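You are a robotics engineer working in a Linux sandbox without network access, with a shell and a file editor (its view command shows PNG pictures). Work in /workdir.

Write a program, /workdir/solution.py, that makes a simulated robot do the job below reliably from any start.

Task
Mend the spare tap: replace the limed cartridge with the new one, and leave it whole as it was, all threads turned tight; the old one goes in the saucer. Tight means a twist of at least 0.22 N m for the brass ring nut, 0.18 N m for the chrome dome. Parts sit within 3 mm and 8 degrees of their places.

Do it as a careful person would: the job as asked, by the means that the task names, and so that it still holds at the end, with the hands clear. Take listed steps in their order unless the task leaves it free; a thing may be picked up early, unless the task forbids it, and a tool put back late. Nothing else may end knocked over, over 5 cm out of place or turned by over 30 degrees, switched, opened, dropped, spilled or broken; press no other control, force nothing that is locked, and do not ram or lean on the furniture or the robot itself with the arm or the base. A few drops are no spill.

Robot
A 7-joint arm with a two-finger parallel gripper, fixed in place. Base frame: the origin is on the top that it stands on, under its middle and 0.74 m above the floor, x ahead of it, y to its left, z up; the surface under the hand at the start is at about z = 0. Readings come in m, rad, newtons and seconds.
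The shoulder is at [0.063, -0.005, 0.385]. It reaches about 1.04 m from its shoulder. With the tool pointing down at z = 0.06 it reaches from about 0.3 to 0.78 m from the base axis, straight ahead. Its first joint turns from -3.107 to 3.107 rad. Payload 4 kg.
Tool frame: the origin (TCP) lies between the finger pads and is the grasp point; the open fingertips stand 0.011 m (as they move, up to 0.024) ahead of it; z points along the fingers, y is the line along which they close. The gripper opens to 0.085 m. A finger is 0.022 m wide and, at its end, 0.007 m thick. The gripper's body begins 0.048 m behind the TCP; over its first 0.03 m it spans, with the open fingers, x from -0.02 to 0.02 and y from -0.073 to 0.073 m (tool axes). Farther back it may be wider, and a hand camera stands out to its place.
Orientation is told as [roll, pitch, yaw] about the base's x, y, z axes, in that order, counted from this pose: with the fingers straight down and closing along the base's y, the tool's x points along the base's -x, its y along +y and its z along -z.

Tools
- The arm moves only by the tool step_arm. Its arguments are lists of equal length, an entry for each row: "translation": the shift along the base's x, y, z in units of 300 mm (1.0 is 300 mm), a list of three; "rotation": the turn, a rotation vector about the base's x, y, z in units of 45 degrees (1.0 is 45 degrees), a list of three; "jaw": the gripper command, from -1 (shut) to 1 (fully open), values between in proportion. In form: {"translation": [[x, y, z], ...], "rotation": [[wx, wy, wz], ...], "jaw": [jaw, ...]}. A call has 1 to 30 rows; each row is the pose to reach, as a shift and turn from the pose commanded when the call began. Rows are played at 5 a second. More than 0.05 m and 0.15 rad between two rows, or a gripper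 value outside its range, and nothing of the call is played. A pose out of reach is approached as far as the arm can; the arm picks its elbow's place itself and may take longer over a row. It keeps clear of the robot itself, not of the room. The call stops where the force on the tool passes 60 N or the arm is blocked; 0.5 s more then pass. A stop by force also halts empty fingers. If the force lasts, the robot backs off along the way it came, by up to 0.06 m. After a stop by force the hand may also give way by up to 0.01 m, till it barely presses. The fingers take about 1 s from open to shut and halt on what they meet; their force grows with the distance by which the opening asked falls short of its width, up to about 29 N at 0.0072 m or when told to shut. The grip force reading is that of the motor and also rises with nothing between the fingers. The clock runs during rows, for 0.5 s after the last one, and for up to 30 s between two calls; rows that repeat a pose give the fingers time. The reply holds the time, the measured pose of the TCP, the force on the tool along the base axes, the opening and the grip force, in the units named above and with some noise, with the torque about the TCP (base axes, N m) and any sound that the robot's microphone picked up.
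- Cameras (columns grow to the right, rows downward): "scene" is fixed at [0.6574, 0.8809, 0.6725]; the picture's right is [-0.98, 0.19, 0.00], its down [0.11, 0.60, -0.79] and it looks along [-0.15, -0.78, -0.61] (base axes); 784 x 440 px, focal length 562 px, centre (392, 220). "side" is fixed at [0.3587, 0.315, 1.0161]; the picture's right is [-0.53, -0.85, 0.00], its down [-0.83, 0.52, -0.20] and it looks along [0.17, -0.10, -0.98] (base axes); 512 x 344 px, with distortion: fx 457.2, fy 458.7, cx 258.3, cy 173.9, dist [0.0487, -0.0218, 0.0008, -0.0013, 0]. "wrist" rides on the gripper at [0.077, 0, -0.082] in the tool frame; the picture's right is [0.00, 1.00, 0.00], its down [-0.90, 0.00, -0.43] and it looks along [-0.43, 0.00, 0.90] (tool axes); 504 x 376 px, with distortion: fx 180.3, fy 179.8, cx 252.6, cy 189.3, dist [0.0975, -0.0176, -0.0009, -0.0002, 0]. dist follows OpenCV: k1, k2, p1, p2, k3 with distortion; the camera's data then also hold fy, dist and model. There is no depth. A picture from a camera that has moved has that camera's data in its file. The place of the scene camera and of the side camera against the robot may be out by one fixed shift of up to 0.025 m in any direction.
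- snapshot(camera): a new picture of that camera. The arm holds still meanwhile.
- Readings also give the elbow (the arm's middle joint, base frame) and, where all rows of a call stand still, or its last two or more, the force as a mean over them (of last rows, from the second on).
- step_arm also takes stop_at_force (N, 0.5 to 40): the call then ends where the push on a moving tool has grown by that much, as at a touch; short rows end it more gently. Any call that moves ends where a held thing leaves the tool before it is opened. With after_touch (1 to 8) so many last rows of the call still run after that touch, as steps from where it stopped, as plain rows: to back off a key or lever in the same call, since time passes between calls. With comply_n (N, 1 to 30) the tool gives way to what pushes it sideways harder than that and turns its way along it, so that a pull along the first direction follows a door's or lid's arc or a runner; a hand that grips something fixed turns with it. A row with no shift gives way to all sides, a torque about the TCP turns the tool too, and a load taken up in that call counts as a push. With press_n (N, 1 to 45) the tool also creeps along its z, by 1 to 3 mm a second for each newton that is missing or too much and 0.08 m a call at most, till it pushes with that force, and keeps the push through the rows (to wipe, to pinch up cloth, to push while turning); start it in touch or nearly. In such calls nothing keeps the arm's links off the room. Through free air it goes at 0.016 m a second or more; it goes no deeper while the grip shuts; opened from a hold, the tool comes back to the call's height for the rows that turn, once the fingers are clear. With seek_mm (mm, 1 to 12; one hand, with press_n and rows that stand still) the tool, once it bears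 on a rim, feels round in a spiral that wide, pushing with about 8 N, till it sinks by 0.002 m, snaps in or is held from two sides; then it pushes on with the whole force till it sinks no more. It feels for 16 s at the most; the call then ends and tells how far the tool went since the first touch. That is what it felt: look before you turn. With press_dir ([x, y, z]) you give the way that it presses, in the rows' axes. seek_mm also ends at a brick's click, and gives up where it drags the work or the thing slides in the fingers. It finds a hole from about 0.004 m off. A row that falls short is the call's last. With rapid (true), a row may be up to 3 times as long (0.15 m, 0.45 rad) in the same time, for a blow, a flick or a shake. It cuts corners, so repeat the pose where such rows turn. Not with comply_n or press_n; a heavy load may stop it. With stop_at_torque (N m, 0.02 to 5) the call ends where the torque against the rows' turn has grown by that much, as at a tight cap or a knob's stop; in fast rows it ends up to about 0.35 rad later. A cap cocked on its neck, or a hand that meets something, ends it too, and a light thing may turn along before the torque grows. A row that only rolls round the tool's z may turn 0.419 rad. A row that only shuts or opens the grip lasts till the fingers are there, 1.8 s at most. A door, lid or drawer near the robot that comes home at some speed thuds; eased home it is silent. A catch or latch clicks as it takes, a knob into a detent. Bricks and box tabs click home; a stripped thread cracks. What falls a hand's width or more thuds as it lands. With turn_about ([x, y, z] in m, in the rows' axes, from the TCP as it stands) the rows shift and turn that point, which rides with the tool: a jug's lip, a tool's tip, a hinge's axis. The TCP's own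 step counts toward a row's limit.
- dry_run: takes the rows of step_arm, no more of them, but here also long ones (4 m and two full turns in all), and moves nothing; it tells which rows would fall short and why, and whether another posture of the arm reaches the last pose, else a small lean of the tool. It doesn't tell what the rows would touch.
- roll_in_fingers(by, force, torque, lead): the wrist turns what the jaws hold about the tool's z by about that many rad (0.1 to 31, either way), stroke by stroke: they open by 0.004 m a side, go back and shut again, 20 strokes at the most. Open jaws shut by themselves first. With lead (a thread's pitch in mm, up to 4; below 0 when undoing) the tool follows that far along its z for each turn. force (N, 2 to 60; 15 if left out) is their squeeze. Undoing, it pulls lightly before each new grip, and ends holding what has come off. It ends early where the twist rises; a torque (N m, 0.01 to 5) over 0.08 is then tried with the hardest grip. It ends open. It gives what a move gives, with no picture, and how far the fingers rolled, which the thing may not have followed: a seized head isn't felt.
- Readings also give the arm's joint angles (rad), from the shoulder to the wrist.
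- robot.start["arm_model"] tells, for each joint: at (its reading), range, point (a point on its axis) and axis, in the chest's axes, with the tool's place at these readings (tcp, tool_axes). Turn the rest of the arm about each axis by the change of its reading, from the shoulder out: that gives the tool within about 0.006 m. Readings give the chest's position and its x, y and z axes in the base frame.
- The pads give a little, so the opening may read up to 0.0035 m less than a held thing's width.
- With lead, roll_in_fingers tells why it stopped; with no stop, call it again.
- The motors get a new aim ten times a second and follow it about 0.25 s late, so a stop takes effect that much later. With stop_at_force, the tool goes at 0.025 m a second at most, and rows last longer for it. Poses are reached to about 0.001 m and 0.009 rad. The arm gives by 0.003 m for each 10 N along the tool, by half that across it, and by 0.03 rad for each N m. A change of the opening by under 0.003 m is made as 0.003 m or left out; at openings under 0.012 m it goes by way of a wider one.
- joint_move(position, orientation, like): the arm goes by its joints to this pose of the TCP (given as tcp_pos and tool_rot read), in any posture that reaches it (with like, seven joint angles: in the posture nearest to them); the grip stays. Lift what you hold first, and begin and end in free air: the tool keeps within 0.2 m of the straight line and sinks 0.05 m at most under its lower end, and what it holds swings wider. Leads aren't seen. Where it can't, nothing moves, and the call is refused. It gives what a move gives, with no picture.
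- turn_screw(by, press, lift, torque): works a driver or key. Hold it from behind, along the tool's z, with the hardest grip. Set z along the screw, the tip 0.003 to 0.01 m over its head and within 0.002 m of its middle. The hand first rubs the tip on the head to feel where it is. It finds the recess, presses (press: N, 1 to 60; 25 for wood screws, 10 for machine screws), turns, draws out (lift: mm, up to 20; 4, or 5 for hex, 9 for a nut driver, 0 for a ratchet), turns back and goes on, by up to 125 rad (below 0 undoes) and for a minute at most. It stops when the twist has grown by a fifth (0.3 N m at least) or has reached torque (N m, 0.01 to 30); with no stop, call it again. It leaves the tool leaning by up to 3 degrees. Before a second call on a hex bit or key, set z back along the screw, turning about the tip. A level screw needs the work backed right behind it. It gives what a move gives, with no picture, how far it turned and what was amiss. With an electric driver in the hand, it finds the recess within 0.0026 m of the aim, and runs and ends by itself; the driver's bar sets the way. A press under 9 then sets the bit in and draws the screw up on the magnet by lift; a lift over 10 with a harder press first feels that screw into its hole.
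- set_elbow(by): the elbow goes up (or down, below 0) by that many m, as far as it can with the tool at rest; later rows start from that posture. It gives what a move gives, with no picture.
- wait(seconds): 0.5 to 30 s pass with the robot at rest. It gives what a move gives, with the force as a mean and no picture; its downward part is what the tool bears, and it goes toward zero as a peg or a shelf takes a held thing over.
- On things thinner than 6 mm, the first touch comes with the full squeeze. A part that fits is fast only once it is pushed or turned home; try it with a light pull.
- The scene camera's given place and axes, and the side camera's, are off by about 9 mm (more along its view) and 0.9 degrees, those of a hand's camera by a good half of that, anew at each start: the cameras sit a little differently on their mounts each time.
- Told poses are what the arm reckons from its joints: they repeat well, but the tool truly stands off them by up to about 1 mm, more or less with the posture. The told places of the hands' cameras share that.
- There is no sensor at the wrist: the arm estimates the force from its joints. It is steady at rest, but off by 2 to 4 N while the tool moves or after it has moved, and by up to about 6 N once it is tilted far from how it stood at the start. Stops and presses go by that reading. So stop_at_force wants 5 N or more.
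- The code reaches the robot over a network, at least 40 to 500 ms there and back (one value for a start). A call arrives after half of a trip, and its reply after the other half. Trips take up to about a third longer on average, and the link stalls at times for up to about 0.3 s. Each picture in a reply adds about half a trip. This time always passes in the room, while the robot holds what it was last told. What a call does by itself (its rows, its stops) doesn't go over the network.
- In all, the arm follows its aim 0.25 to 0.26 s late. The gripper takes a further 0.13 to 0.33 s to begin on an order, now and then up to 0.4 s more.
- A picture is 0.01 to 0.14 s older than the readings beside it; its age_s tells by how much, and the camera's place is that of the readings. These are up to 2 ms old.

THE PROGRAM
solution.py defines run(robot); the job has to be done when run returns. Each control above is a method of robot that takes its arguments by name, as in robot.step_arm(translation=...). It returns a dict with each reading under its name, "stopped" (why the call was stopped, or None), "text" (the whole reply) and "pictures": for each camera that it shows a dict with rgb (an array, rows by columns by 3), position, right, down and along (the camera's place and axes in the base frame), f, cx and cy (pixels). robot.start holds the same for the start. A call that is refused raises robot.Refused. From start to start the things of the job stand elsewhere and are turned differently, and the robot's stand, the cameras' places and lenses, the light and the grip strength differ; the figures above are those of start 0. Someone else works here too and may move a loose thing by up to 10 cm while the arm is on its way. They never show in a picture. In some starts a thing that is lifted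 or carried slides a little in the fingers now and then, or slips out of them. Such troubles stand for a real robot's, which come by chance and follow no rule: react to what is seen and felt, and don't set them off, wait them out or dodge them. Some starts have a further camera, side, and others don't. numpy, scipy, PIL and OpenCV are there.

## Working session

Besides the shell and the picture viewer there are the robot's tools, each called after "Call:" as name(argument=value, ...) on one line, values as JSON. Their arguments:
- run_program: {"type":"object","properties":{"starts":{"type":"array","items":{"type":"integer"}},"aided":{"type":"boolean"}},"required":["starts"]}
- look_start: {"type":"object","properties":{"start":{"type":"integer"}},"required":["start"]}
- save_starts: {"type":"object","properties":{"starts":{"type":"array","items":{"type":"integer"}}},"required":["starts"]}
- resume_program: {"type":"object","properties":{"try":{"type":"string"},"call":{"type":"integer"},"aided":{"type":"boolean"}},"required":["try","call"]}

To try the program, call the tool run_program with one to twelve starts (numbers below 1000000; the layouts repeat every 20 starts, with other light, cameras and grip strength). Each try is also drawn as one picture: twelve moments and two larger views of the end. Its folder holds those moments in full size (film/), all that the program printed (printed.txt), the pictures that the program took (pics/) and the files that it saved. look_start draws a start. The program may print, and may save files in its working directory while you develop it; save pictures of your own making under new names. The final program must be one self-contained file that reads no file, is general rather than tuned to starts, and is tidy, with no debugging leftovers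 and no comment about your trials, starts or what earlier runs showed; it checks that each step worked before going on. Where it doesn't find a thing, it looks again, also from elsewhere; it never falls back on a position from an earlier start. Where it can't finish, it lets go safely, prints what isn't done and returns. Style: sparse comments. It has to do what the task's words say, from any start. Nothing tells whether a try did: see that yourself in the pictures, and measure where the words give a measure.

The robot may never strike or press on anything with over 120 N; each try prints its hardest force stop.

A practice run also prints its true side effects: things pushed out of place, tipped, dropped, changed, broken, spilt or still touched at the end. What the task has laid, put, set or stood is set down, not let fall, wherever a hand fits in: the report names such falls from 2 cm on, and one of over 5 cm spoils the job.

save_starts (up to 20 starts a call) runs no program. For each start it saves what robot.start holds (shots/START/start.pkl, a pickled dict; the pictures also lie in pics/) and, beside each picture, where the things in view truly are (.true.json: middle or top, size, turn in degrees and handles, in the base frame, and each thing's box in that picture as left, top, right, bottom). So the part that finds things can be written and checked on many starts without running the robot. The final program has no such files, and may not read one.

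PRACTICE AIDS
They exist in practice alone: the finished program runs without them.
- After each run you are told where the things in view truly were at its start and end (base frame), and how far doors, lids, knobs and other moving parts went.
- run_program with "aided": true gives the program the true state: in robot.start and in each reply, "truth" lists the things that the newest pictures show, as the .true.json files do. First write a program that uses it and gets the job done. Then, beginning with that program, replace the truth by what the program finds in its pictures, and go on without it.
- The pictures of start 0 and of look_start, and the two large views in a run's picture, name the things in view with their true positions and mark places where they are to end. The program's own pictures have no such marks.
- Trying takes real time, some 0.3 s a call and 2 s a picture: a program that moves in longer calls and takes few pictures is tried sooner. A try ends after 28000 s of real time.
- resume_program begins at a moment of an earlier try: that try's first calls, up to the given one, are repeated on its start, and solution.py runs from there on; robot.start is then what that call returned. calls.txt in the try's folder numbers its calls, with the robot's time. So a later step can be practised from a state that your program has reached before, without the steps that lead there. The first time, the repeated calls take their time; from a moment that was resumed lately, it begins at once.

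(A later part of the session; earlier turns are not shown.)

```bash
cd /workdir; cat dev/debug.py dev/hooks.py dev/lib.py dev/events.py
```

```text
# ---------------- debug wrapper (not part of the final program) ----------------
import pickle, traceback, time, builtins
np.set_printoptions(precision=4, suppress=True, linewidth=250)
LOG = open('log.txt', 'w'); META = []; TRUTH = {}; DEPTH = [0]; JOB = [None]; NPIC = [0]; STACK = []
TN = {'lever': 'chrome lever', 'dome': 'chrome dome', 'nut': 'brass ring nut', 'old cartridge': 'limed cartridge', 'new cartridge': 'new cartridge'}
def log(*a): builtins.print(' ' * len(STACK), *a, file=LOG, flush=True)
def print(*a): builtins.print(*a); log('PRINT', *a)
def fmt(x):
    if isinstance(x, Pose): return 'P(%.4f %.4f %.4f y%.1f t%.0f)' % (*x.p, np.degrees(x.yaw), np.degrees(x.tilt))
    if isinstance(x, Part): return x.name
    if isinstance(x, (float, np.floating)): return '%.4f' % x
    if isinstance(x, (tuple, list)): return '(' + ' '.join(fmt(y) for y in x[:6]) + ')'
    if isinstance(x, np.ndarray): return str(x) if x.size < 12 else 'arr'
    if isinstance(x, (View, Shape, Job, Eyes, Arm, Bench)): return ''
    return str(x)[:40]
class Proxy:
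    def __init__(s, robot): s.r = robot; s.start = robot.start; s.Refused = robot.Refused; s.last = {}; s.note(robot.start); s.t = 0; s.n = 0
    def note(s, o):
        for t in o.get('truth') or []:
            TRUTH[t['name']] = t
            v = (t.get('centre', t.get('top')), t.get('yaw'), t.get('tilt')); l = s.last.get(t['name'])
            held = JOB[0] and JOB[0].held and TN[JOB[0].held.name] == t['name']
            if not l or norm(np.subtract(v[0], l[0])) > .0019 or abs(wrap(np.radians((v[1] or 0) - (l[1] or 0)))) > .03 or abs((v[2] or 0) - (l[2] or 0)) > 1:
                log('TRUTH', 'held' if held else '', t['name'], v); s.last[t['name']] = v
    def __getattr__(s, name):
        def call(**kw):
            o = getattr(s.r, name)(**kw); s.n += 1
            s.note(o)
            if name == 'snapshot':
                j = JOB[0]; a = j.arm; NPIC[0] += 1; pic = o['pictures'][kw['camera']]
                META.append(dict(n=NPIC[0], stack=list(STACK), pic={k: v for k, v in pic.items() if k != 'rgb'}, png=cv2.imencode('.png', pic['rgb'])[1], p=a.tool.p, R=a.tool.axes, gap=a.gap, mount=a.mount, shift=np.median(a.camera_shifts, 0) if a.camera_shifts else np.zeros(3),
                                 held=j.held and j.held.name, foot=j.foot, twist=j.twist, truth=dict(TRUTH), seen=[t['name'] for t in o.get('truth') or []]))
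                log('pic', NPIC[0])
            else:
                skip = ('time', 'tcp_pos', 'tool_rot', 'contact_force', 'torque:', 'finger_gap', 'gripper_force', 'joint', 'elbow', 'chest', 'mean force')
                ex = ' // '.join(l for l in o['text'].split('\n') if not l.startswith(skip)); s.t = o['time']
                log('.', s.n, name, {k: v for k, v in kw.items() if k not in ('translation', 'rotation', 'jaw', 'position', 'orientation', 'like')} or '', 't', o['time'], o['tcp_pos'], 'F', o['contact_force'], 'Tz', o['torque'][2], 'gap', o['finger_gap'], 'q7', o['joint angles'][6], ex[:200])
            return o
        return call
def trace(owner, name):
    f = owner[name] if isinstance(owner, dict) else getattr(owner, name)
    def g(*a, **k):
        label = name + ' ' + ' '.join(x.name for x in a if isinstance(x, Part))
        if not isinstance(owner, dict): log('>', name, fmt(a))
        STACK.append(label.strip()); t0 = time.process_time()
        try: r = f(*a, **k)
        finally: STACK.pop()
        if r is not None: log('<', name, fmt(r), 'cpu %.1f' % (time.process_time() - t0))
        return r
    if isinstance(owner, dict): owner[name] = g
    else: setattr(owner, name, g)
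for n in ('fit', 'find_mark', 'calibrate', 'find_key', 'find_saucer', 'find_blue'):
    if n in globals(): trace(globals(), n)
for n, f in list(vars(Eyes).items()):
    if callable(f) and not isinstance(f, staticmethod) and n not in ('__init__', 'look_round', 'sweep', 'look_down_on', 'best_heading'): trace(Eyes, n)
for n, f in list(vars(Job).items()):
    if callable(f) and not isinstance(f, staticmethod) and n not in ('__init__', 'run', 'heading_at_tap'): trace(Job, n)
trace(Bench, 'parking')
HOOKS = []
def after(owner, name, hook):
    f = getattr(owner, name)
    def g(self, *a, **k):
        r = f(self, *a, **k); hook(self, *a); return r
    setattr(owner, name, g)
def before(owner, name, hook):
    f = getattr(owner, name)
    def g(self, *a, **k):
        hook(self, *a); return f(self, *a, **k)
    setattr(owner, name, g)
def extra_look(tag):
    def hook(self, *a):
        STACK.append(tag); JOB[0].arm.look(); STACK.pop()
    return hook
def run(robot):
    proxy = Proxy(robot); job = JOB[0] = Job(proxy)
    try: job.run()
    except Exception: print(traceback.format_exc()[-700:])
    finally:
        builtins.print('t', proxy.t, 'calls', proxy.n, 'pics', NPIC[0])
        b = job.eyes.bench
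        pickle.dump(dict(meta=META, bare=b and b.bare, middle=b and b.middle), open('meta.pkl', 'wb'))
after(Job, 'grasp', extra_look('held0'))
after(Job, 'lift', extra_look('held1'))
after(Job, 'bring', extra_look('held2'))
before(Job, 'recover', extra_look('recover'))
after(Job, 'put_on', extra_look('done'))
import sys,glob,pickle,os,json
for f in sorted(glob.glob('/workdir/dev/src/*.py')): exec(open(f).read())
np.set_printoptions(precision=2, suppress=True, linewidth=200)
def show(v, curves, centre, half=60, sc=6, gain=1.0, col=(0,255,0), txt=''):
    u = v.pixel(centre).round().astype(int); x0, y0 = np.clip(u - half,-190,560)
    im = cv2.copyMakeBorder(v.rgb, 300, 300, 300, 300, 0)[y0 + 300:y0 + 300 + 2 * half, x0 + 300:x0 + 300 + 2 * half]
    im = cv2.resize(np.clip(im * float(gain), 0, 255).astype(np.uint8), None, fx=sc, fy=sc, interpolation=cv2.INTER_CUBIC)[:, :, ::-1].copy()
    for cv in curves:
        for p in (v.pixel(cv) - [x0, y0] + .5) * sc - .5:
            cv2.circle(im, tuple(map(int, np.round(p))), 1, col, -1)
    if txt: cv2.putText(im,txt,(3,14),0,.45,(0,255,255),1)
    return im
def tile(ims, cols, out='/tmp/a.png'):
    h = max(i.shape[0] for i in ims); w = max(i.shape[1] for i in ims)
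    M = np.zeros((h * ((len(ims) + cols - 1) // cols), w * cols, 3), np.uint8)
    for k, i in enumerate(ims): M[k // cols * h:k // cols * h + i.shape[0], k % cols * w:k % cols * w + i.shape[1]] = i
    cv2.imwrite(out, M)
def over(v,shape,pose): return pose(shape.outline(pose.local(v.camera.p))[0])
def oldrun(d,mount=np.zeros(6)):
    F=sorted(glob.glob(d+'/*.pkl')); D=[pickle.load(open(f,'rb')) for f in F]
    sh=np.mean([View(x['pic']).tool().p-x['p'] for x in D],0); out={}
    for f,x in zip(F,D):
        v=View(x['pic'],sh,mount); v.d=x; out[f.split('/')[-1][3:-4]]=v
    return out

TN = {'lever': 'chrome lever', 'dome': 'chrome dome', 'nut': 'brass ring nut', 'old cartridge': 'limed cartridge', 'new cartridge': 'new cartridge'}
PARTS={p.name:p for p in make_parts()}
def runs(*ids): return sorted(sum([glob.glob('/workdir/runs/%s_*'%a) for a in ids],[]),key=lambda d:(d.split('/')[-1][:3],int(d.split('start')[1])))
def meta(d):
    M=pickle.load(open(d+'/meta.pkl','rb'))['meta']
    for m in M: m['run']=d.split('/')[-1].replace('start',''); m['tag']='/'.join(m['stack']); m['final_mount']=M[-1]['mount']
    return M
def view(m,rows=HAND_ROW):
    return View(dict(m['pic'],rgb=cv2.imdecode(m['png'],1)),m['shift'],m['final_mount'],rows)
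def true_pose(m,name):
    """upright only"""
    t=m['truth'][TN[name]]; y=np.radians(t['yaw']); c=np.array(t['centre']); h=PARTS[name].height
    c=c+{'lever':.0365,'new cartridge':-.0012,'old cartridge':-.0012}.get(name,0)*way(y)
    return Pose(c-up(h/2),y+PI), t.get('tilt') or 0
def true_tap(m):
    t=m['truth']['spare tap body']; y=np.radians(t['yaw']); return Pose(flat(np.array(t['centre'])+.0468*way(y)),y+PI)
import sys,re,glob,ast,numpy as np
# list slides, drops and moved things per run
for d in sorted(sum([glob.glob('runs/%s_*'%a) for a in sys.argv[1:]],[]),key=lambda d:(d[:8],int(d.split('start')[1]))):
    L=open(d+'/log.txt').read().split('\n'); out=[]; step=''; sub=''; held=None; base=None; last={}; pend=[]; brings=0; prevtcp=None
    for l in L:
        m=re.match(r' > (\w+) \((.*)\)',l)
        if m: step=(m[1]+m[2]).replace('cartridge','').strip()
        m=re.match(r' +> (grasp|lift|unscrew|insert|tighten|release|bring|set_down|fit_board|inspect|find_saucer)',l)
        if m:
            sub=m[1]
            if sub=='grasp': base=None
            if sub=='insert': brings=0
            if sub=='bring': brings+=1
        if re.match(r' +< insert',l) and brings>1: out.append('%s: %d tries'%(step,brings))
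        if 'PRINT' in l and 'Done.' not in l: out.append('!'+l.strip()[6:70])
        m=re.match(r' +TRUTH (held)? ?(.*?) (\(.*\))$',l)
        if m: pend.append((m[1],m[2].strip(),ast.literal_eval(m[3])))
        m=re.match(r' +\. (\d+) \w+ .*?t ([\d.]+) (\[.*?\]) F',l)
        if m:
            tcp=np.array(ast.literal_eval(m[3]))
            for h,n,(c,y,t) in pend:
                c=np.array(c)
                if h:
                    rel=np.array([np.linalg.norm((c-tcp)[:2]),(c-tcp)[2],(t or 0)/1000])
                    if base is None: base=rel
                    elif abs(rel-base).max()>.0025 and sub not in('unscrew','tighten'):
                        out.append('%s/%s#%s SLIDE dr%.0f dz%.0f tilt%s (z %.3f>%.3f)'%(step,sub,m[1],*((rel-base)[:2]*1000),t,prevtcp[2],tcp[2])); base=rel
                elif n in last and (np.linalg.norm(c-last[n][0])>.004 or abs((t or 0)-(last[n][1] or 0))>4):
                    out.append('%s/%s#%s MOVED %s %s>%s t%s'%(step,sub,m[1],n,last[n][0],c,t))
                last[n]=(c,t)
            pend=[]; prevtcp=tcp
    print(d[5:]); [print('   ',o) for o in out]
```

View /workdir/start0/pics/000_scene.png

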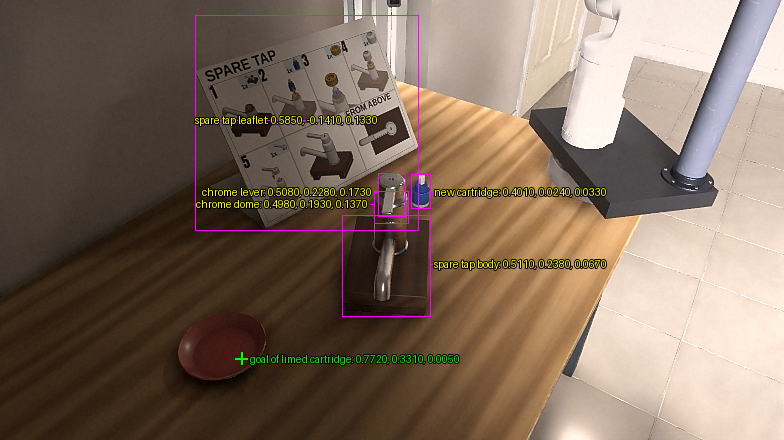

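```bash
cd /workdir; ls runs | tail -22; ls runs/021_start0; python3 dev/events.py 020 021 | cut -c1-150; nproc; free -g | head -2
```

```text
015_start8
016_start8
017_start8
018_start8
019_start8
020_start19
020_start5
020_start8
021_start0
021_start1
021_start10
021_start11
021_start12
021_start13
021_start2
021_start3
021_start4
021_start6
021_start7
021_start9
022_start5
023_start12
calls.txt
film
film.png
log.txt
meta.pkl
pics
printed.txt
solution.py
020_start5
020_start8
    put_on new/lift#256 SLIDE dr16 dz-138 tilt0 (z 0.083>0.212)
    !fit the new cartridge: the move was stopped (left the tool)
    put_on nut/bring#310 SLIDE dr-1 dz-5 tilt0 (z 0.240>0.239)
    put_on nut/bring#342 SLIDE dr0 dz-3 tilt0 (z 0.187>0.159)
    put_on nut/bring#364 SLIDE dr0 dz0 tilt3 (z 0.187>0.169)
    put_on nut/bring#365 SLIDE dr-0 dz-0 tilt0 (z 0.169>0.159)
    put_on nut/bring#373 SLIDE dr0 dz0 tilt3 (z 0.169>0.168)
    put_on nut/bring#382 SLIDE dr-1 dz0 tilt0 (z 0.167>0.159)
    put_on nut/bring#399 SLIDE dr0 dz-0 tilt4 (z 0.168>0.168)
    put_on nut/bring#414 SLIDE dr1 dz0 tilt1 (z 0.188>0.169)
    !fit the nut: the nut does not go on
    put_on dome/lift#482 SLIDE dr0 dz-13 tilt1 (z 0.036>0.235)
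    !fit the dome: the dome does not go on
    recover/bring#602 SLIDE dr4 dz2 tilt1 (z 0.235>0.235)
020_start19
021_start0
    take_off nut/lift#198 SLIDE dr0 dz3 tilt1 (z 0.154>0.163)
021_start1
021_start2
    take_off lever/bring#55 SLIDE dr-0 dz-3 tilt4 (z 0.235>0.235)
    take_off nut/lift#209 SLIDE dr-0 dz-3 tilt0 (z 0.160>0.169)
    take_off nut/inspect#223 MOVED chrome lever [0.476 0.234 0.016]>[0.535 0.256 0.016] t0
    put_on new/bring#273 SLIDE dr-1 dz-3 tilt0 (z 0.240>0.235)
    put_on new/bring#279 SLIDE dr-0 dz-4 tilt0 (z 0.219>0.187)
    put_on lever/bring#382 SLIDE dr0 dz-2 tilt3 (z 0.240>0.234)
021_start3
    take_off dome/lift#121 SLIDE dr7 dz-75 tilt25 (z 0.165>0.236)
    !take off the dome: the move was stopped (left the tool)
    take_off dome/lift#147 SLIDE dr2 dz2 tilt18 (z 0.152>0.162)
    take_off dome/bring#150 SLIDE dr-1 dz-0 tilt22 (z 0.235>0.235)
    take_off dome/release#156 MOVED chrome dome [0.559 0.329 0.028]>[0.556 0.325 0.019] t0
    take_off dome/inspect#161 MOVED chrome dome [0.556 0.325 0.019]>[0.626 0.342 0.019] t0
    take_off dome/inspect#163 MOVED chrome dome [0.626 0.342 0.019]>[0.642 0.346 0.019] t0
    put_on nut/fit_board#319 SLIDE dr-0 dz-6 tilt0 (z 0.240>0.240)
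    put_on nut/bring#331 SLIDE dr-0 dz-0 tilt3 (z 0.186>0.161)
    put_on nut/bring#332 SLIDE dr1 dz0 tilt0 (z 0.161>0.162)
    put_on nut/bring#384 SLIDE dr1 dz1 tilt7 (z 0.165>0.165)
    put_on nut/bring#402 SLIDE dr-0 dz1 tilt1 (z 0.186>0.164)
    put_on nut/bring#414 SLIDE dr-1 dz0 tilt6 (z 0.165>0.164)
    put_on nut/bring#429 SLIDE dr-0 dz1 tilt2 (z 0.186>0.160)
    !fit the nut: the nut does not go on
    recover/bring#437 SLIDE dr1 dz-7 tilt2 (z 0.236>0.235)
021_start4
    put_on new/bring#511 SLIDE dr1 dz1 tilt3 (z 0.207>0.211)
    !fit the new cartridge: the new cartridge does not go on
    recover/release#578 MOVED new cartridge [0.355 0.175 0.034]>[0.354 0.174 0.033] t0
021_start6
    take_off dome/inspect#178 MOVED chrome lever [0.409 0.306 0.016]>[0.43  0.361 0.016] t0
    take_off nut/fit_board#180 MOVED chrome lever [0.43  0.361 0.016]>[0.435 0.374 0.016] t0
    put_on new: 2 tries
    put_on nut/lift#342 SLIDE dr-1 dz-4 tilt0 (z 0.032>0.235)
    put_on nut/bring#347 SLIDE dr0 dz-5 tilt0 (z 0.240>0.239)
    put_on nut/bring#409 SLIDE dr0 dz2 tilt8 (z 0.187>0.169)
    put_on nut/bring#411 SLIDE dr1 dz0 tilt12 (z 0.167>0.166)
    put_on nut/bring#425 SLIDE dr-1 dz1 tilt0 (z 0.169>0.159)
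    put_on nut/bring#432 SLIDE dr1 dz-0 tilt5 (z 0.187>0.168)
    put_on nut/bring#433 SLIDE dr-0 dz0 tilt8 (z 0.168>0.167)
    put_on nut/bring#450 SLIDE dr0 dz1 tilt13 (z 0.167>0.165)
    !fit the nut: the nut does not go on
    recover/bring#463 SLIDE dr-0 dz0 tilt10 (z 0.053>0.034)
    recover/bring#464 SLIDE dr-0 dz0 tilt6 (z 0.034>0.032)
    recover/bring#465 SLIDE dr-0 dz1 tilt1 (z 0.032>0.031)
    put_on lever/fit_board#596 SLIDE dr-0 dz-3 tilt4 (z 0.239>0.430)
    !fit the lever: the tap was not found again
    recover/bring#612 SLIDE dr-1 dz2 tilt1 (z 0.054>0.025)
    put_on lever/fit_board#646 SLIDE dr0 dz-2 tilt3 (z 0.429>0.239)
    put_on lever/fit_board#654 SLIDE dr1 dz-4 tilt6 (z 0.430>0.430)
    put_on lever/fit_board#656 SLIDE dr-0 dz-1 tilt9 (z 0.430>0.240)
    !fit the lever: the tap was not found again
    recover/bring#686 SLIDE dr-1 dz7 tilt0 (z 0.054>0.027)
    put_on lever/fit_board#748 SLIDE dr-0 dz-2 tilt3 (z 0.430>0.431)
    !fit the lever: the tap was not found again
    recover/bring#754 SLIDE dr-0 dz-2 tilt8 (z 0.439>0.235)
    recover/bring#758 SLIDE dr-5 dz0 tilt0 (z 0.054>0.038)
    !Not done: fit the lever
021_start7
    take_off nut/lift#217 SLIDE dr-1 dz-3 tilt1 (z 0.158>0.168)
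021_start9
    take_off nut/bring#210 SLIDE dr-1 dz-3 tilt0 (z 0.235>0.053)
021_start10
    take_off dome/lift#121 SLIDE dr-0 dz-4 tilt1 (z 0.163>0.236)
    put_on new/bring#274 SLIDE dr-1 dz-5 tilt0 (z 0.239>0.235)
021_start11
    discard old/bring#238 SLIDE dr2 dz0 tilt3 (z 0.098>0.098)
    discard old/release#239 MOVED limed cartridge [0.676 0.344 0.055]>[0.714 0.365 0.024] t90
021_start12
    take_off dome/inspect#134 MOVED chrome dome [0.559 0.107 0.019]>[0.507 0.105 0.019] t0
    discard old/bring#248 SLIDE dr-0 dz-3 tilt1 (z 0.235>0.235)
    put_on nut/lift#305 SLIDE dr0 dz-5 tilt0 (z 0.032>0.235)
    put_on nut/bring#310 SLIDE dr1 dz-6 tilt0 (z 0.239>0.240)
    put_on nut/bring#371 SLIDE dr-0 dz2 tilt7 (z 0.188>0.170)
    put_on nut/bring#372 SLIDE dr-0 dz0 tilt12 (z 0.170>0.167)
    put_on nut/bring#388 SLIDE dr-0 dz0 tilt2 (z 0.186>0.169)
    put_on nut/bring#416 SLIDE dr1 dz1 tilt5 (z 0.168>0.167)
    !fit the nut: the nut does not go on
    recover/bring#429 SLIDE dr-0 dz2 tilt0 (z 0.053>0.029)
    put_on nut/lift#453 SLIDE dr-0 dz-3 tilt0 (z 0.032>0.235)
021_start13
    take_off dome/lift#149 SLIDE dr0 dz-15 tilt2 (z 0.161>0.235)
    put_on nut/bring#320 SLIDE dr-0 dz-6 tilt0 (z 0.240>0.239)
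    put_on nut/bring#380 SLIDE dr-0 dz-1 tilt10 (z 0.168>0.168)
    put_on nut/bring#392 SLIDE dr0 dz0 tilt7 (z 0.187>0.168)
    put_on nut/bring#394 SLIDE dr-0 dz1 tilt2 (z 0.167>0.166)
    put_on nut/bring#402 SLIDE dr0 dz-0 tilt5 (z 0.168>0.166)
    put_on nut/bring#403 SLIDE dr0 dz0 tilt9 (z 0.166>0.166)
    put_on nut/bring#417 SLIDE dr-1 dz1 tilt0 (z 0.187>0.169)
    put_on nut/bring#419 SLIDE dr-0 dz0 tilt6 (z 0.166>0.166)
    !fit the nut: the nut does not go on
    recover/bring#431 SLIDE dr1 dz0 tilt0 (z 0.054>0.031)
2
               total        used        free      shared  buff/cache   available
Mem:               3           0           3           0           0           3
```

```bash
cd /workdir; grep -h "roll_in_fingers" runs/021_start{0,1,12}/log.txt | cut -c1-420; grep -h -i "snap\b\|sound\|heard" runs/021_*/log.txt | sed 's/.*q7 [-0-9.]* //' | sort | uniq -c | sort -rn | head -12 | cut -c1-220; grep -h "stop_at_torque" runs/021_start{0,12}/log.txt | cut -c1-300; grep -h "stop_at_force': 20" runs/021_start{0,1,2,3}/log.txt | cut -c1-300
```

```text
   . 291 roll_in_fingers {'by': 25, 'force': 30, 'lead': 1.5, 'torque': 0.3} t 532.4 [0.4987, 0.1927, 0.15] F [-0.7, -0.4, -0.9] Tz -0.03 gap 0.072 q7 -3.012 fingers rolled: 16.232 // strokes: 6
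   . 292 roll_in_fingers {'by': 25, 'force': 30, 'lead': 1.5, 'torque': 0.3} t 562.6 [0.4988, 0.1936, 0.1501] F [-0.5, -0.4, -1.4] Tz 0.06 gap 0.0709 q7 -2.243 fingers rolled: 2.81 // strokes: 3 // stopped: the twist at the wrist rose to the torque asked for
   . 324 roll_in_fingers {'by': 25, 'force': 30, 'lead': 1.5, 'torque': 0.3} t 670.3 [0.4988, 0.1935, 0.1472] F [-0.9, 0.0, -0.7] Tz -0.16 gap 0.067 q7 -1.712 fingers rolled: 12.409 // strokes: 6 // stopped: the twist at the wrist rose to the torque asked for
   . 299 roll_in_fingers {'by': 25, 'force': 30, 'lead': 1.5, 'torque': 0.3} t 531.7 [0.4276, -0.0944, 0.1488] F [-0.1, -0.2, 1.8] Tz 0.21 gap 0.0717 q7 -2.955 fingers rolled: 16.93 // strokes: 6
   . 300 roll_in_fingers {'by': 25, 'force': 30, 'lead': 1.5, 'torque': 0.3} t 560.5 [0.4272, -0.095, 0.1486] F [0.1, 1.0, 1.3] Tz 0.13 gap 0.0717 q7 -1.335 fingers rolled: 2.077 // strokes: 3 // stopped: the twist at the wrist rose to the torque asked for
   . 337 roll_in_fingers {'by': 25, 'force': 30, 'lead': 1.5, 'torque': 0.3} t 669.4 [0.4277, -0.0947, 0.1454] F [-0.6, -0.6, 1.3] Tz 0.17 gap 0.0675 q7 -1.152 fingers rolled: 12.217 // strokes: 6 // stopped: the twist at the wrist rose to the torque asked for
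   . 464 roll_in_fingers {'by': 25, 'force': 30, 'lead': 1.5, 'torque': 0.3} t 768.9 [0.5777, 0.2876, 0.1505] F [-1.1, 0.5, 1.2] Tz -0.29 gap 0.0707 q7 -2.862 fingers rolled: 15.708 // strokes: 6
   . 465 roll_in_fingers {'by': 25, 'force': 30, 'lead': 1.5, 'torque': 0.3} t 807.9 [0.5776, 0.287, 0.1498] F [-0.9, -0.5, 1.3] Tz -0.07 gap 0.0707 q7 -0.454 fingers rolled: 3.368 // strokes: 4 // stopped: the twist at the wrist rose to the torque asked for
   . 498 roll_in_fingers {'by': 25, 'force': 30, 'lead': 1.5, 'torque': 0.3} t 916.9 [0.5781, 0.2873, 0.1457] F [-0.9, -0.7, 0.2] Tz -0.14 gap 0.0667 q7 -2.073 fingers rolled: 11.903 // strokes: 6 // stopped: the twist at the wrist rose to the torque asked for
     12 heard: pop
      3 heard: snap
      1 heard: snap // stopped in row 2: the force on the tool changed by as much as was asked; the commanded pose now lies on the row's line, as far along as the tool got
   . 299 step_arm {'stop_at_torque': 0.5} t 578.5 [0.4981, 0.194, 0.1505] F [-0.5, 0.8, -1.8] Tz -0.15 gap 0.0475 q7 -0.113 stopped in row 17: the torque grew by the amount asked; the commanded pose is now the measured one
   . 331 step_arm {'stop_at_torque': 0.5} t 683.6 [0.4982, 0.1943, 0.1475] F [-0.7, -0.4, -1.6] Tz -0.17 gap 0.0533 q7 0.021 stopped in row 11: the torque grew by the amount asked; the commanded pose is now the measured one
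   . 473 step_arm {'stop_at_torque': 0.5} t 822.8 [0.5782, 0.2877, 0.1496] F [-1.0, 0.6, 1.5] Tz 0.19 gap 0.0481 q7 0.234 
   . 504 step_arm {'stop_at_torque': 0.5} t 927.5 [0.5778, 0.2874, 0.1462] F [-0.7, 0.7, -0.5] Tz -0.17 gap 0.0529 q7 0.337 stopped in row 3: the torque grew by the amount asked; the commanded pose is now the measured one
  . 361 step_arm {'stop_at_force': 20} t 724.4 [0.4981, 0.1942, 0.1809] F [-5.0, -3.6, 15.3] Tz -0.04 gap 0.0421 q7 0.099 heard: snap
  . 377 step_arm {'stop_at_force': 20} t 724.0 [0.4275, -0.0942, 0.1809] F [-1.0, 0.7, -0.2] Tz 0.07 gap 0.0419 q7 -0.403 heard: snap // stopped in row 2: the force on the tool changed by as much as was asked; the commanded pose now lies on the row's line, as far along as the tool got
  . 390 step_arm {'stop_at_force': 20} t 801.8 [0.576, 0.0662, 0.1813] F [-5.8, -2.6, 16.5] Tz 0.16 gap 0.0418 q7 -0.07 heard: snap
  . 550 step_arm {'stop_at_force': 20} t 1039.6 [0.5436, 0.0621, 0.1823] F [-5.3, 0.6, 17.2] Tz 0.15 gap 0.042 q7 0.864 
```

```bash
cd /workdir; cat dev/t_hold.py; grep -n -A14 "> tighten" runs/021_start12/log.txt | cut -c1-210 | head -40
```

```text
exec(open('/workdir/dev/lib.py').read())
import collections,time
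R=collections.defaultdict(list)
for d in runs('020','021'):
    M=meta(d); cnt=collections.Counter()
    for m in M:
        if not m['held'] or 'held' not in m['tag'] or 'recover' in m['tag']: continue
        key=(m['held'],m['stack'][0],m['stack'][-1]); cnt[key]+=1
        if cnt[key]>1: continue
        part=PARTS[m['held']]; v=view(m); tool=Pose(m['p'],m['R'])
        if tool.axes[2,2]>-.95: continue
        h=bearing(tool.axes[:,1])+PI/2
        g=Pose(tool(m['foot']),h-m['twist'])
        x,y,z=tool.axes.T
        t0=time.time()
        piv=up(part.grip-.012)
        s,P=fit([v],part.shape,Pose(g.p+.007*z,g.axes),[shift(z),shift(x),spin(y)],[(.011,.001),(.004,.002),(.3,.1)],piv)
        s1,P1=fit([v],part.shape,Pose(g.p+.007*z,g.axes),[shift(z)],[(.011,.001)],piv)
        T,t=true_pose(m,m['held']); c=up(part.height/2)
        e=(P(c)-T(c))@tool.axes*1000; e1=(P1(c)-T(c))@tool.axes*1000
        R[(m['held'],m['stack'][-1])].append([s,*e,np.degrees(P.tilt)-t,s1,*e1])
        if abs(e).max()>2.5 or abs(np.degrees(P.tilt)-t)>5 or abs(e1).max()>2.5: print(m['run'],m['n'],key,'%.2f'%s,e,'tilt %.0f/%d'%(np.degrees(P.tilt),t),'%.2f'%s1,e1,'slide',(T.p-g.p)@tool.axes*1000)
for k,r in sorted(R.items()):
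    r=np.array(r); print(k,len(r),'min',r[:,[0,5]].min(0),'med',np.median(r,0),'sd',r.std(0))
863:  > tighten ( nut)
864-   TRUTH held brass ring nut ([0.578, 0.287, 0.134], -66.0, 0)
865-   . 464 roll_in_fingers {'by': 25, 'force': 30, 'lead': 1.5, 'torque': 0.3} t 768.9 [0.5777, 0.2876, 0.1505] F [-1.1, 0.5, 1.2] Tz -0.29 gap 0.0707 q7 -2.862 fingers rolled: 15.708 // strokes: 6
866-   TRUTH held brass ring nut ([0.578, 0.287, 0.133], 94.0, 0)
867-   . 465 roll_in_fingers {'by': 25, 'force': 30, 'lead': 1.5, 'torque': 0.3} t 807.9 [0.5776, 0.287, 0.1498] F [-0.9, -0.5, 1.3] Tz -0.07 gap 0.0707 q7 -0.454 fingers rolled: 3.368 // strokes: 4 // stopped:
868-   . 466 step_arm  t 809.6 [0.5776, 0.287, 0.1498] F [-0.9, -0.5, 1.3] Tz -0.08 gap 0.0659 q7 -0.454 
869-   . 467 step_arm  t 810.7 [0.5776, 0.287, 0.1498] F [-0.9, -0.5, 1.4] Tz -0.06 gap 0.0659 q7 -0.457 
870-   . 468 step_arm  t 812.9 [0.5781, 0.2867, 0.15] F [-1.4, -0.6, 0.5] Tz -0.23 gap 0.0659 q7 0.524 
871-   . 469 step_arm  t 814.0 [0.5775, 0.288, 0.1493] F [-1.3, -1.0, 0.2] Tz -0.31 gap 0.0659 q7 0.524 
872-   . 470 step_arm  t 815.2 [0.5781, 0.2868, 0.1494] F [-1.8, -0.9, 0.2] Tz -0.01 gap 0.0659 q7 0.525 
873-   . 471 step_arm  t 816.3 [0.578, 0.2868, 0.1494] F [-1.8, -0.9, 0.3] Tz -0.01 gap 0.0659 q7 0.525 
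874-   . 472 step_arm  t 818.3 [0.5779, 0.2874, 0.1498] F [-0.9, -0.5, 0.7] Tz -0.19 gap 0.0483 q7 0.525 
875-   . 473 step_arm {'stop_at_torque': 0.5} t 822.8 [0.5782, 0.2877, 0.1496] F [-1.0, 0.6, 1.5] Tz 0.19 gap 0.0481 q7 0.234 
876-  > release ()
877-   . 474 step_arm  t 824.8 [0.5782, 0.2877, 0.1496] F [-1.3, 0.7, 1.4] Tz -0.34 gap 0.0724 q7 0.216 
--
927:  > tighten ( dome)
928-   TRUTH held chrome dome ([0.578, 0.287, 0.137], 176.0, 0)
929-   . 498 roll_in_fingers {'by': 25, 'force': 30, 'lead': 1.5, 'torque': 0.3} t 916.9 [0.5781, 0.2873, 0.1457] F [-0.9, -0.7, 0.2] Tz -0.14 gap 0.0667 q7 -2.073 fingers rolled: 11.903 // strokes: 6 // stoppe
930-   . 499 step_arm  t 918.4 [0.5781, 0.2873, 0.1457] F [-0.9, -0.5, 0.2] Tz -0.13 gap 0.0707 q7 -2.073 
931-   . 500 step_arm  t 919.5 [0.5781, 0.2873, 0.1457] F [-1.0, -0.6, 0.2] Tz -0.16 gap 0.0707 q7 -2.073 
932-   . 501 step_arm  t 921.9 [0.5779, 0.2869, 0.1453] F [-1.0, 0.1, -0.1] Tz -0.15 gap 0.0707 q7 -0.773 
933-   . 502 step_arm  t 924.0 [0.5777, 0.2871, 0.1462] F [-1.1, 0.2, -0.8] Tz -0.03 gap 0.0707 q7 0.354 
934-   . 503 step_arm  t 926.1 [0.5778, 0.2873, 0.1463] F [-0.9, 0.3, -0.7] Tz -0.13 gap 0.0529 q7 0.353 
935-   . 504 step_arm {'stop_at_torque': 0.5} t 927.5 [0.5778, 0.2874, 0.1462] F [-0.7, 0.7, -0.5] Tz -0.17 gap 0.0529 q7 0.337 stopped in row 3: the torque grew by the amount asked; the commanded pose is now t
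936-  > release ()
937-   . 505 step_arm  t 929.4 [0.5778, 0.2874, 0.1462] F [-0.7, 0.5, -0.6] Tz -0.18 gap 0.078 q7 0.337 
938-   . 506 step_arm  t 930.7 [0.5778, 0.2873, 0.1494] F [-0.6, 0.4, -0.7] Tz -0.28 gap 0.0783 q7 0.339 
939-   . 507 step_arm  t 932.0 [0.5771, 0.2873, 0.1865] F [-1.1, 1.2, 0.0] Tz -0.18 gap 0.078 q7 0.361 
940-  pic 74
941- > put_on ( lever)
```

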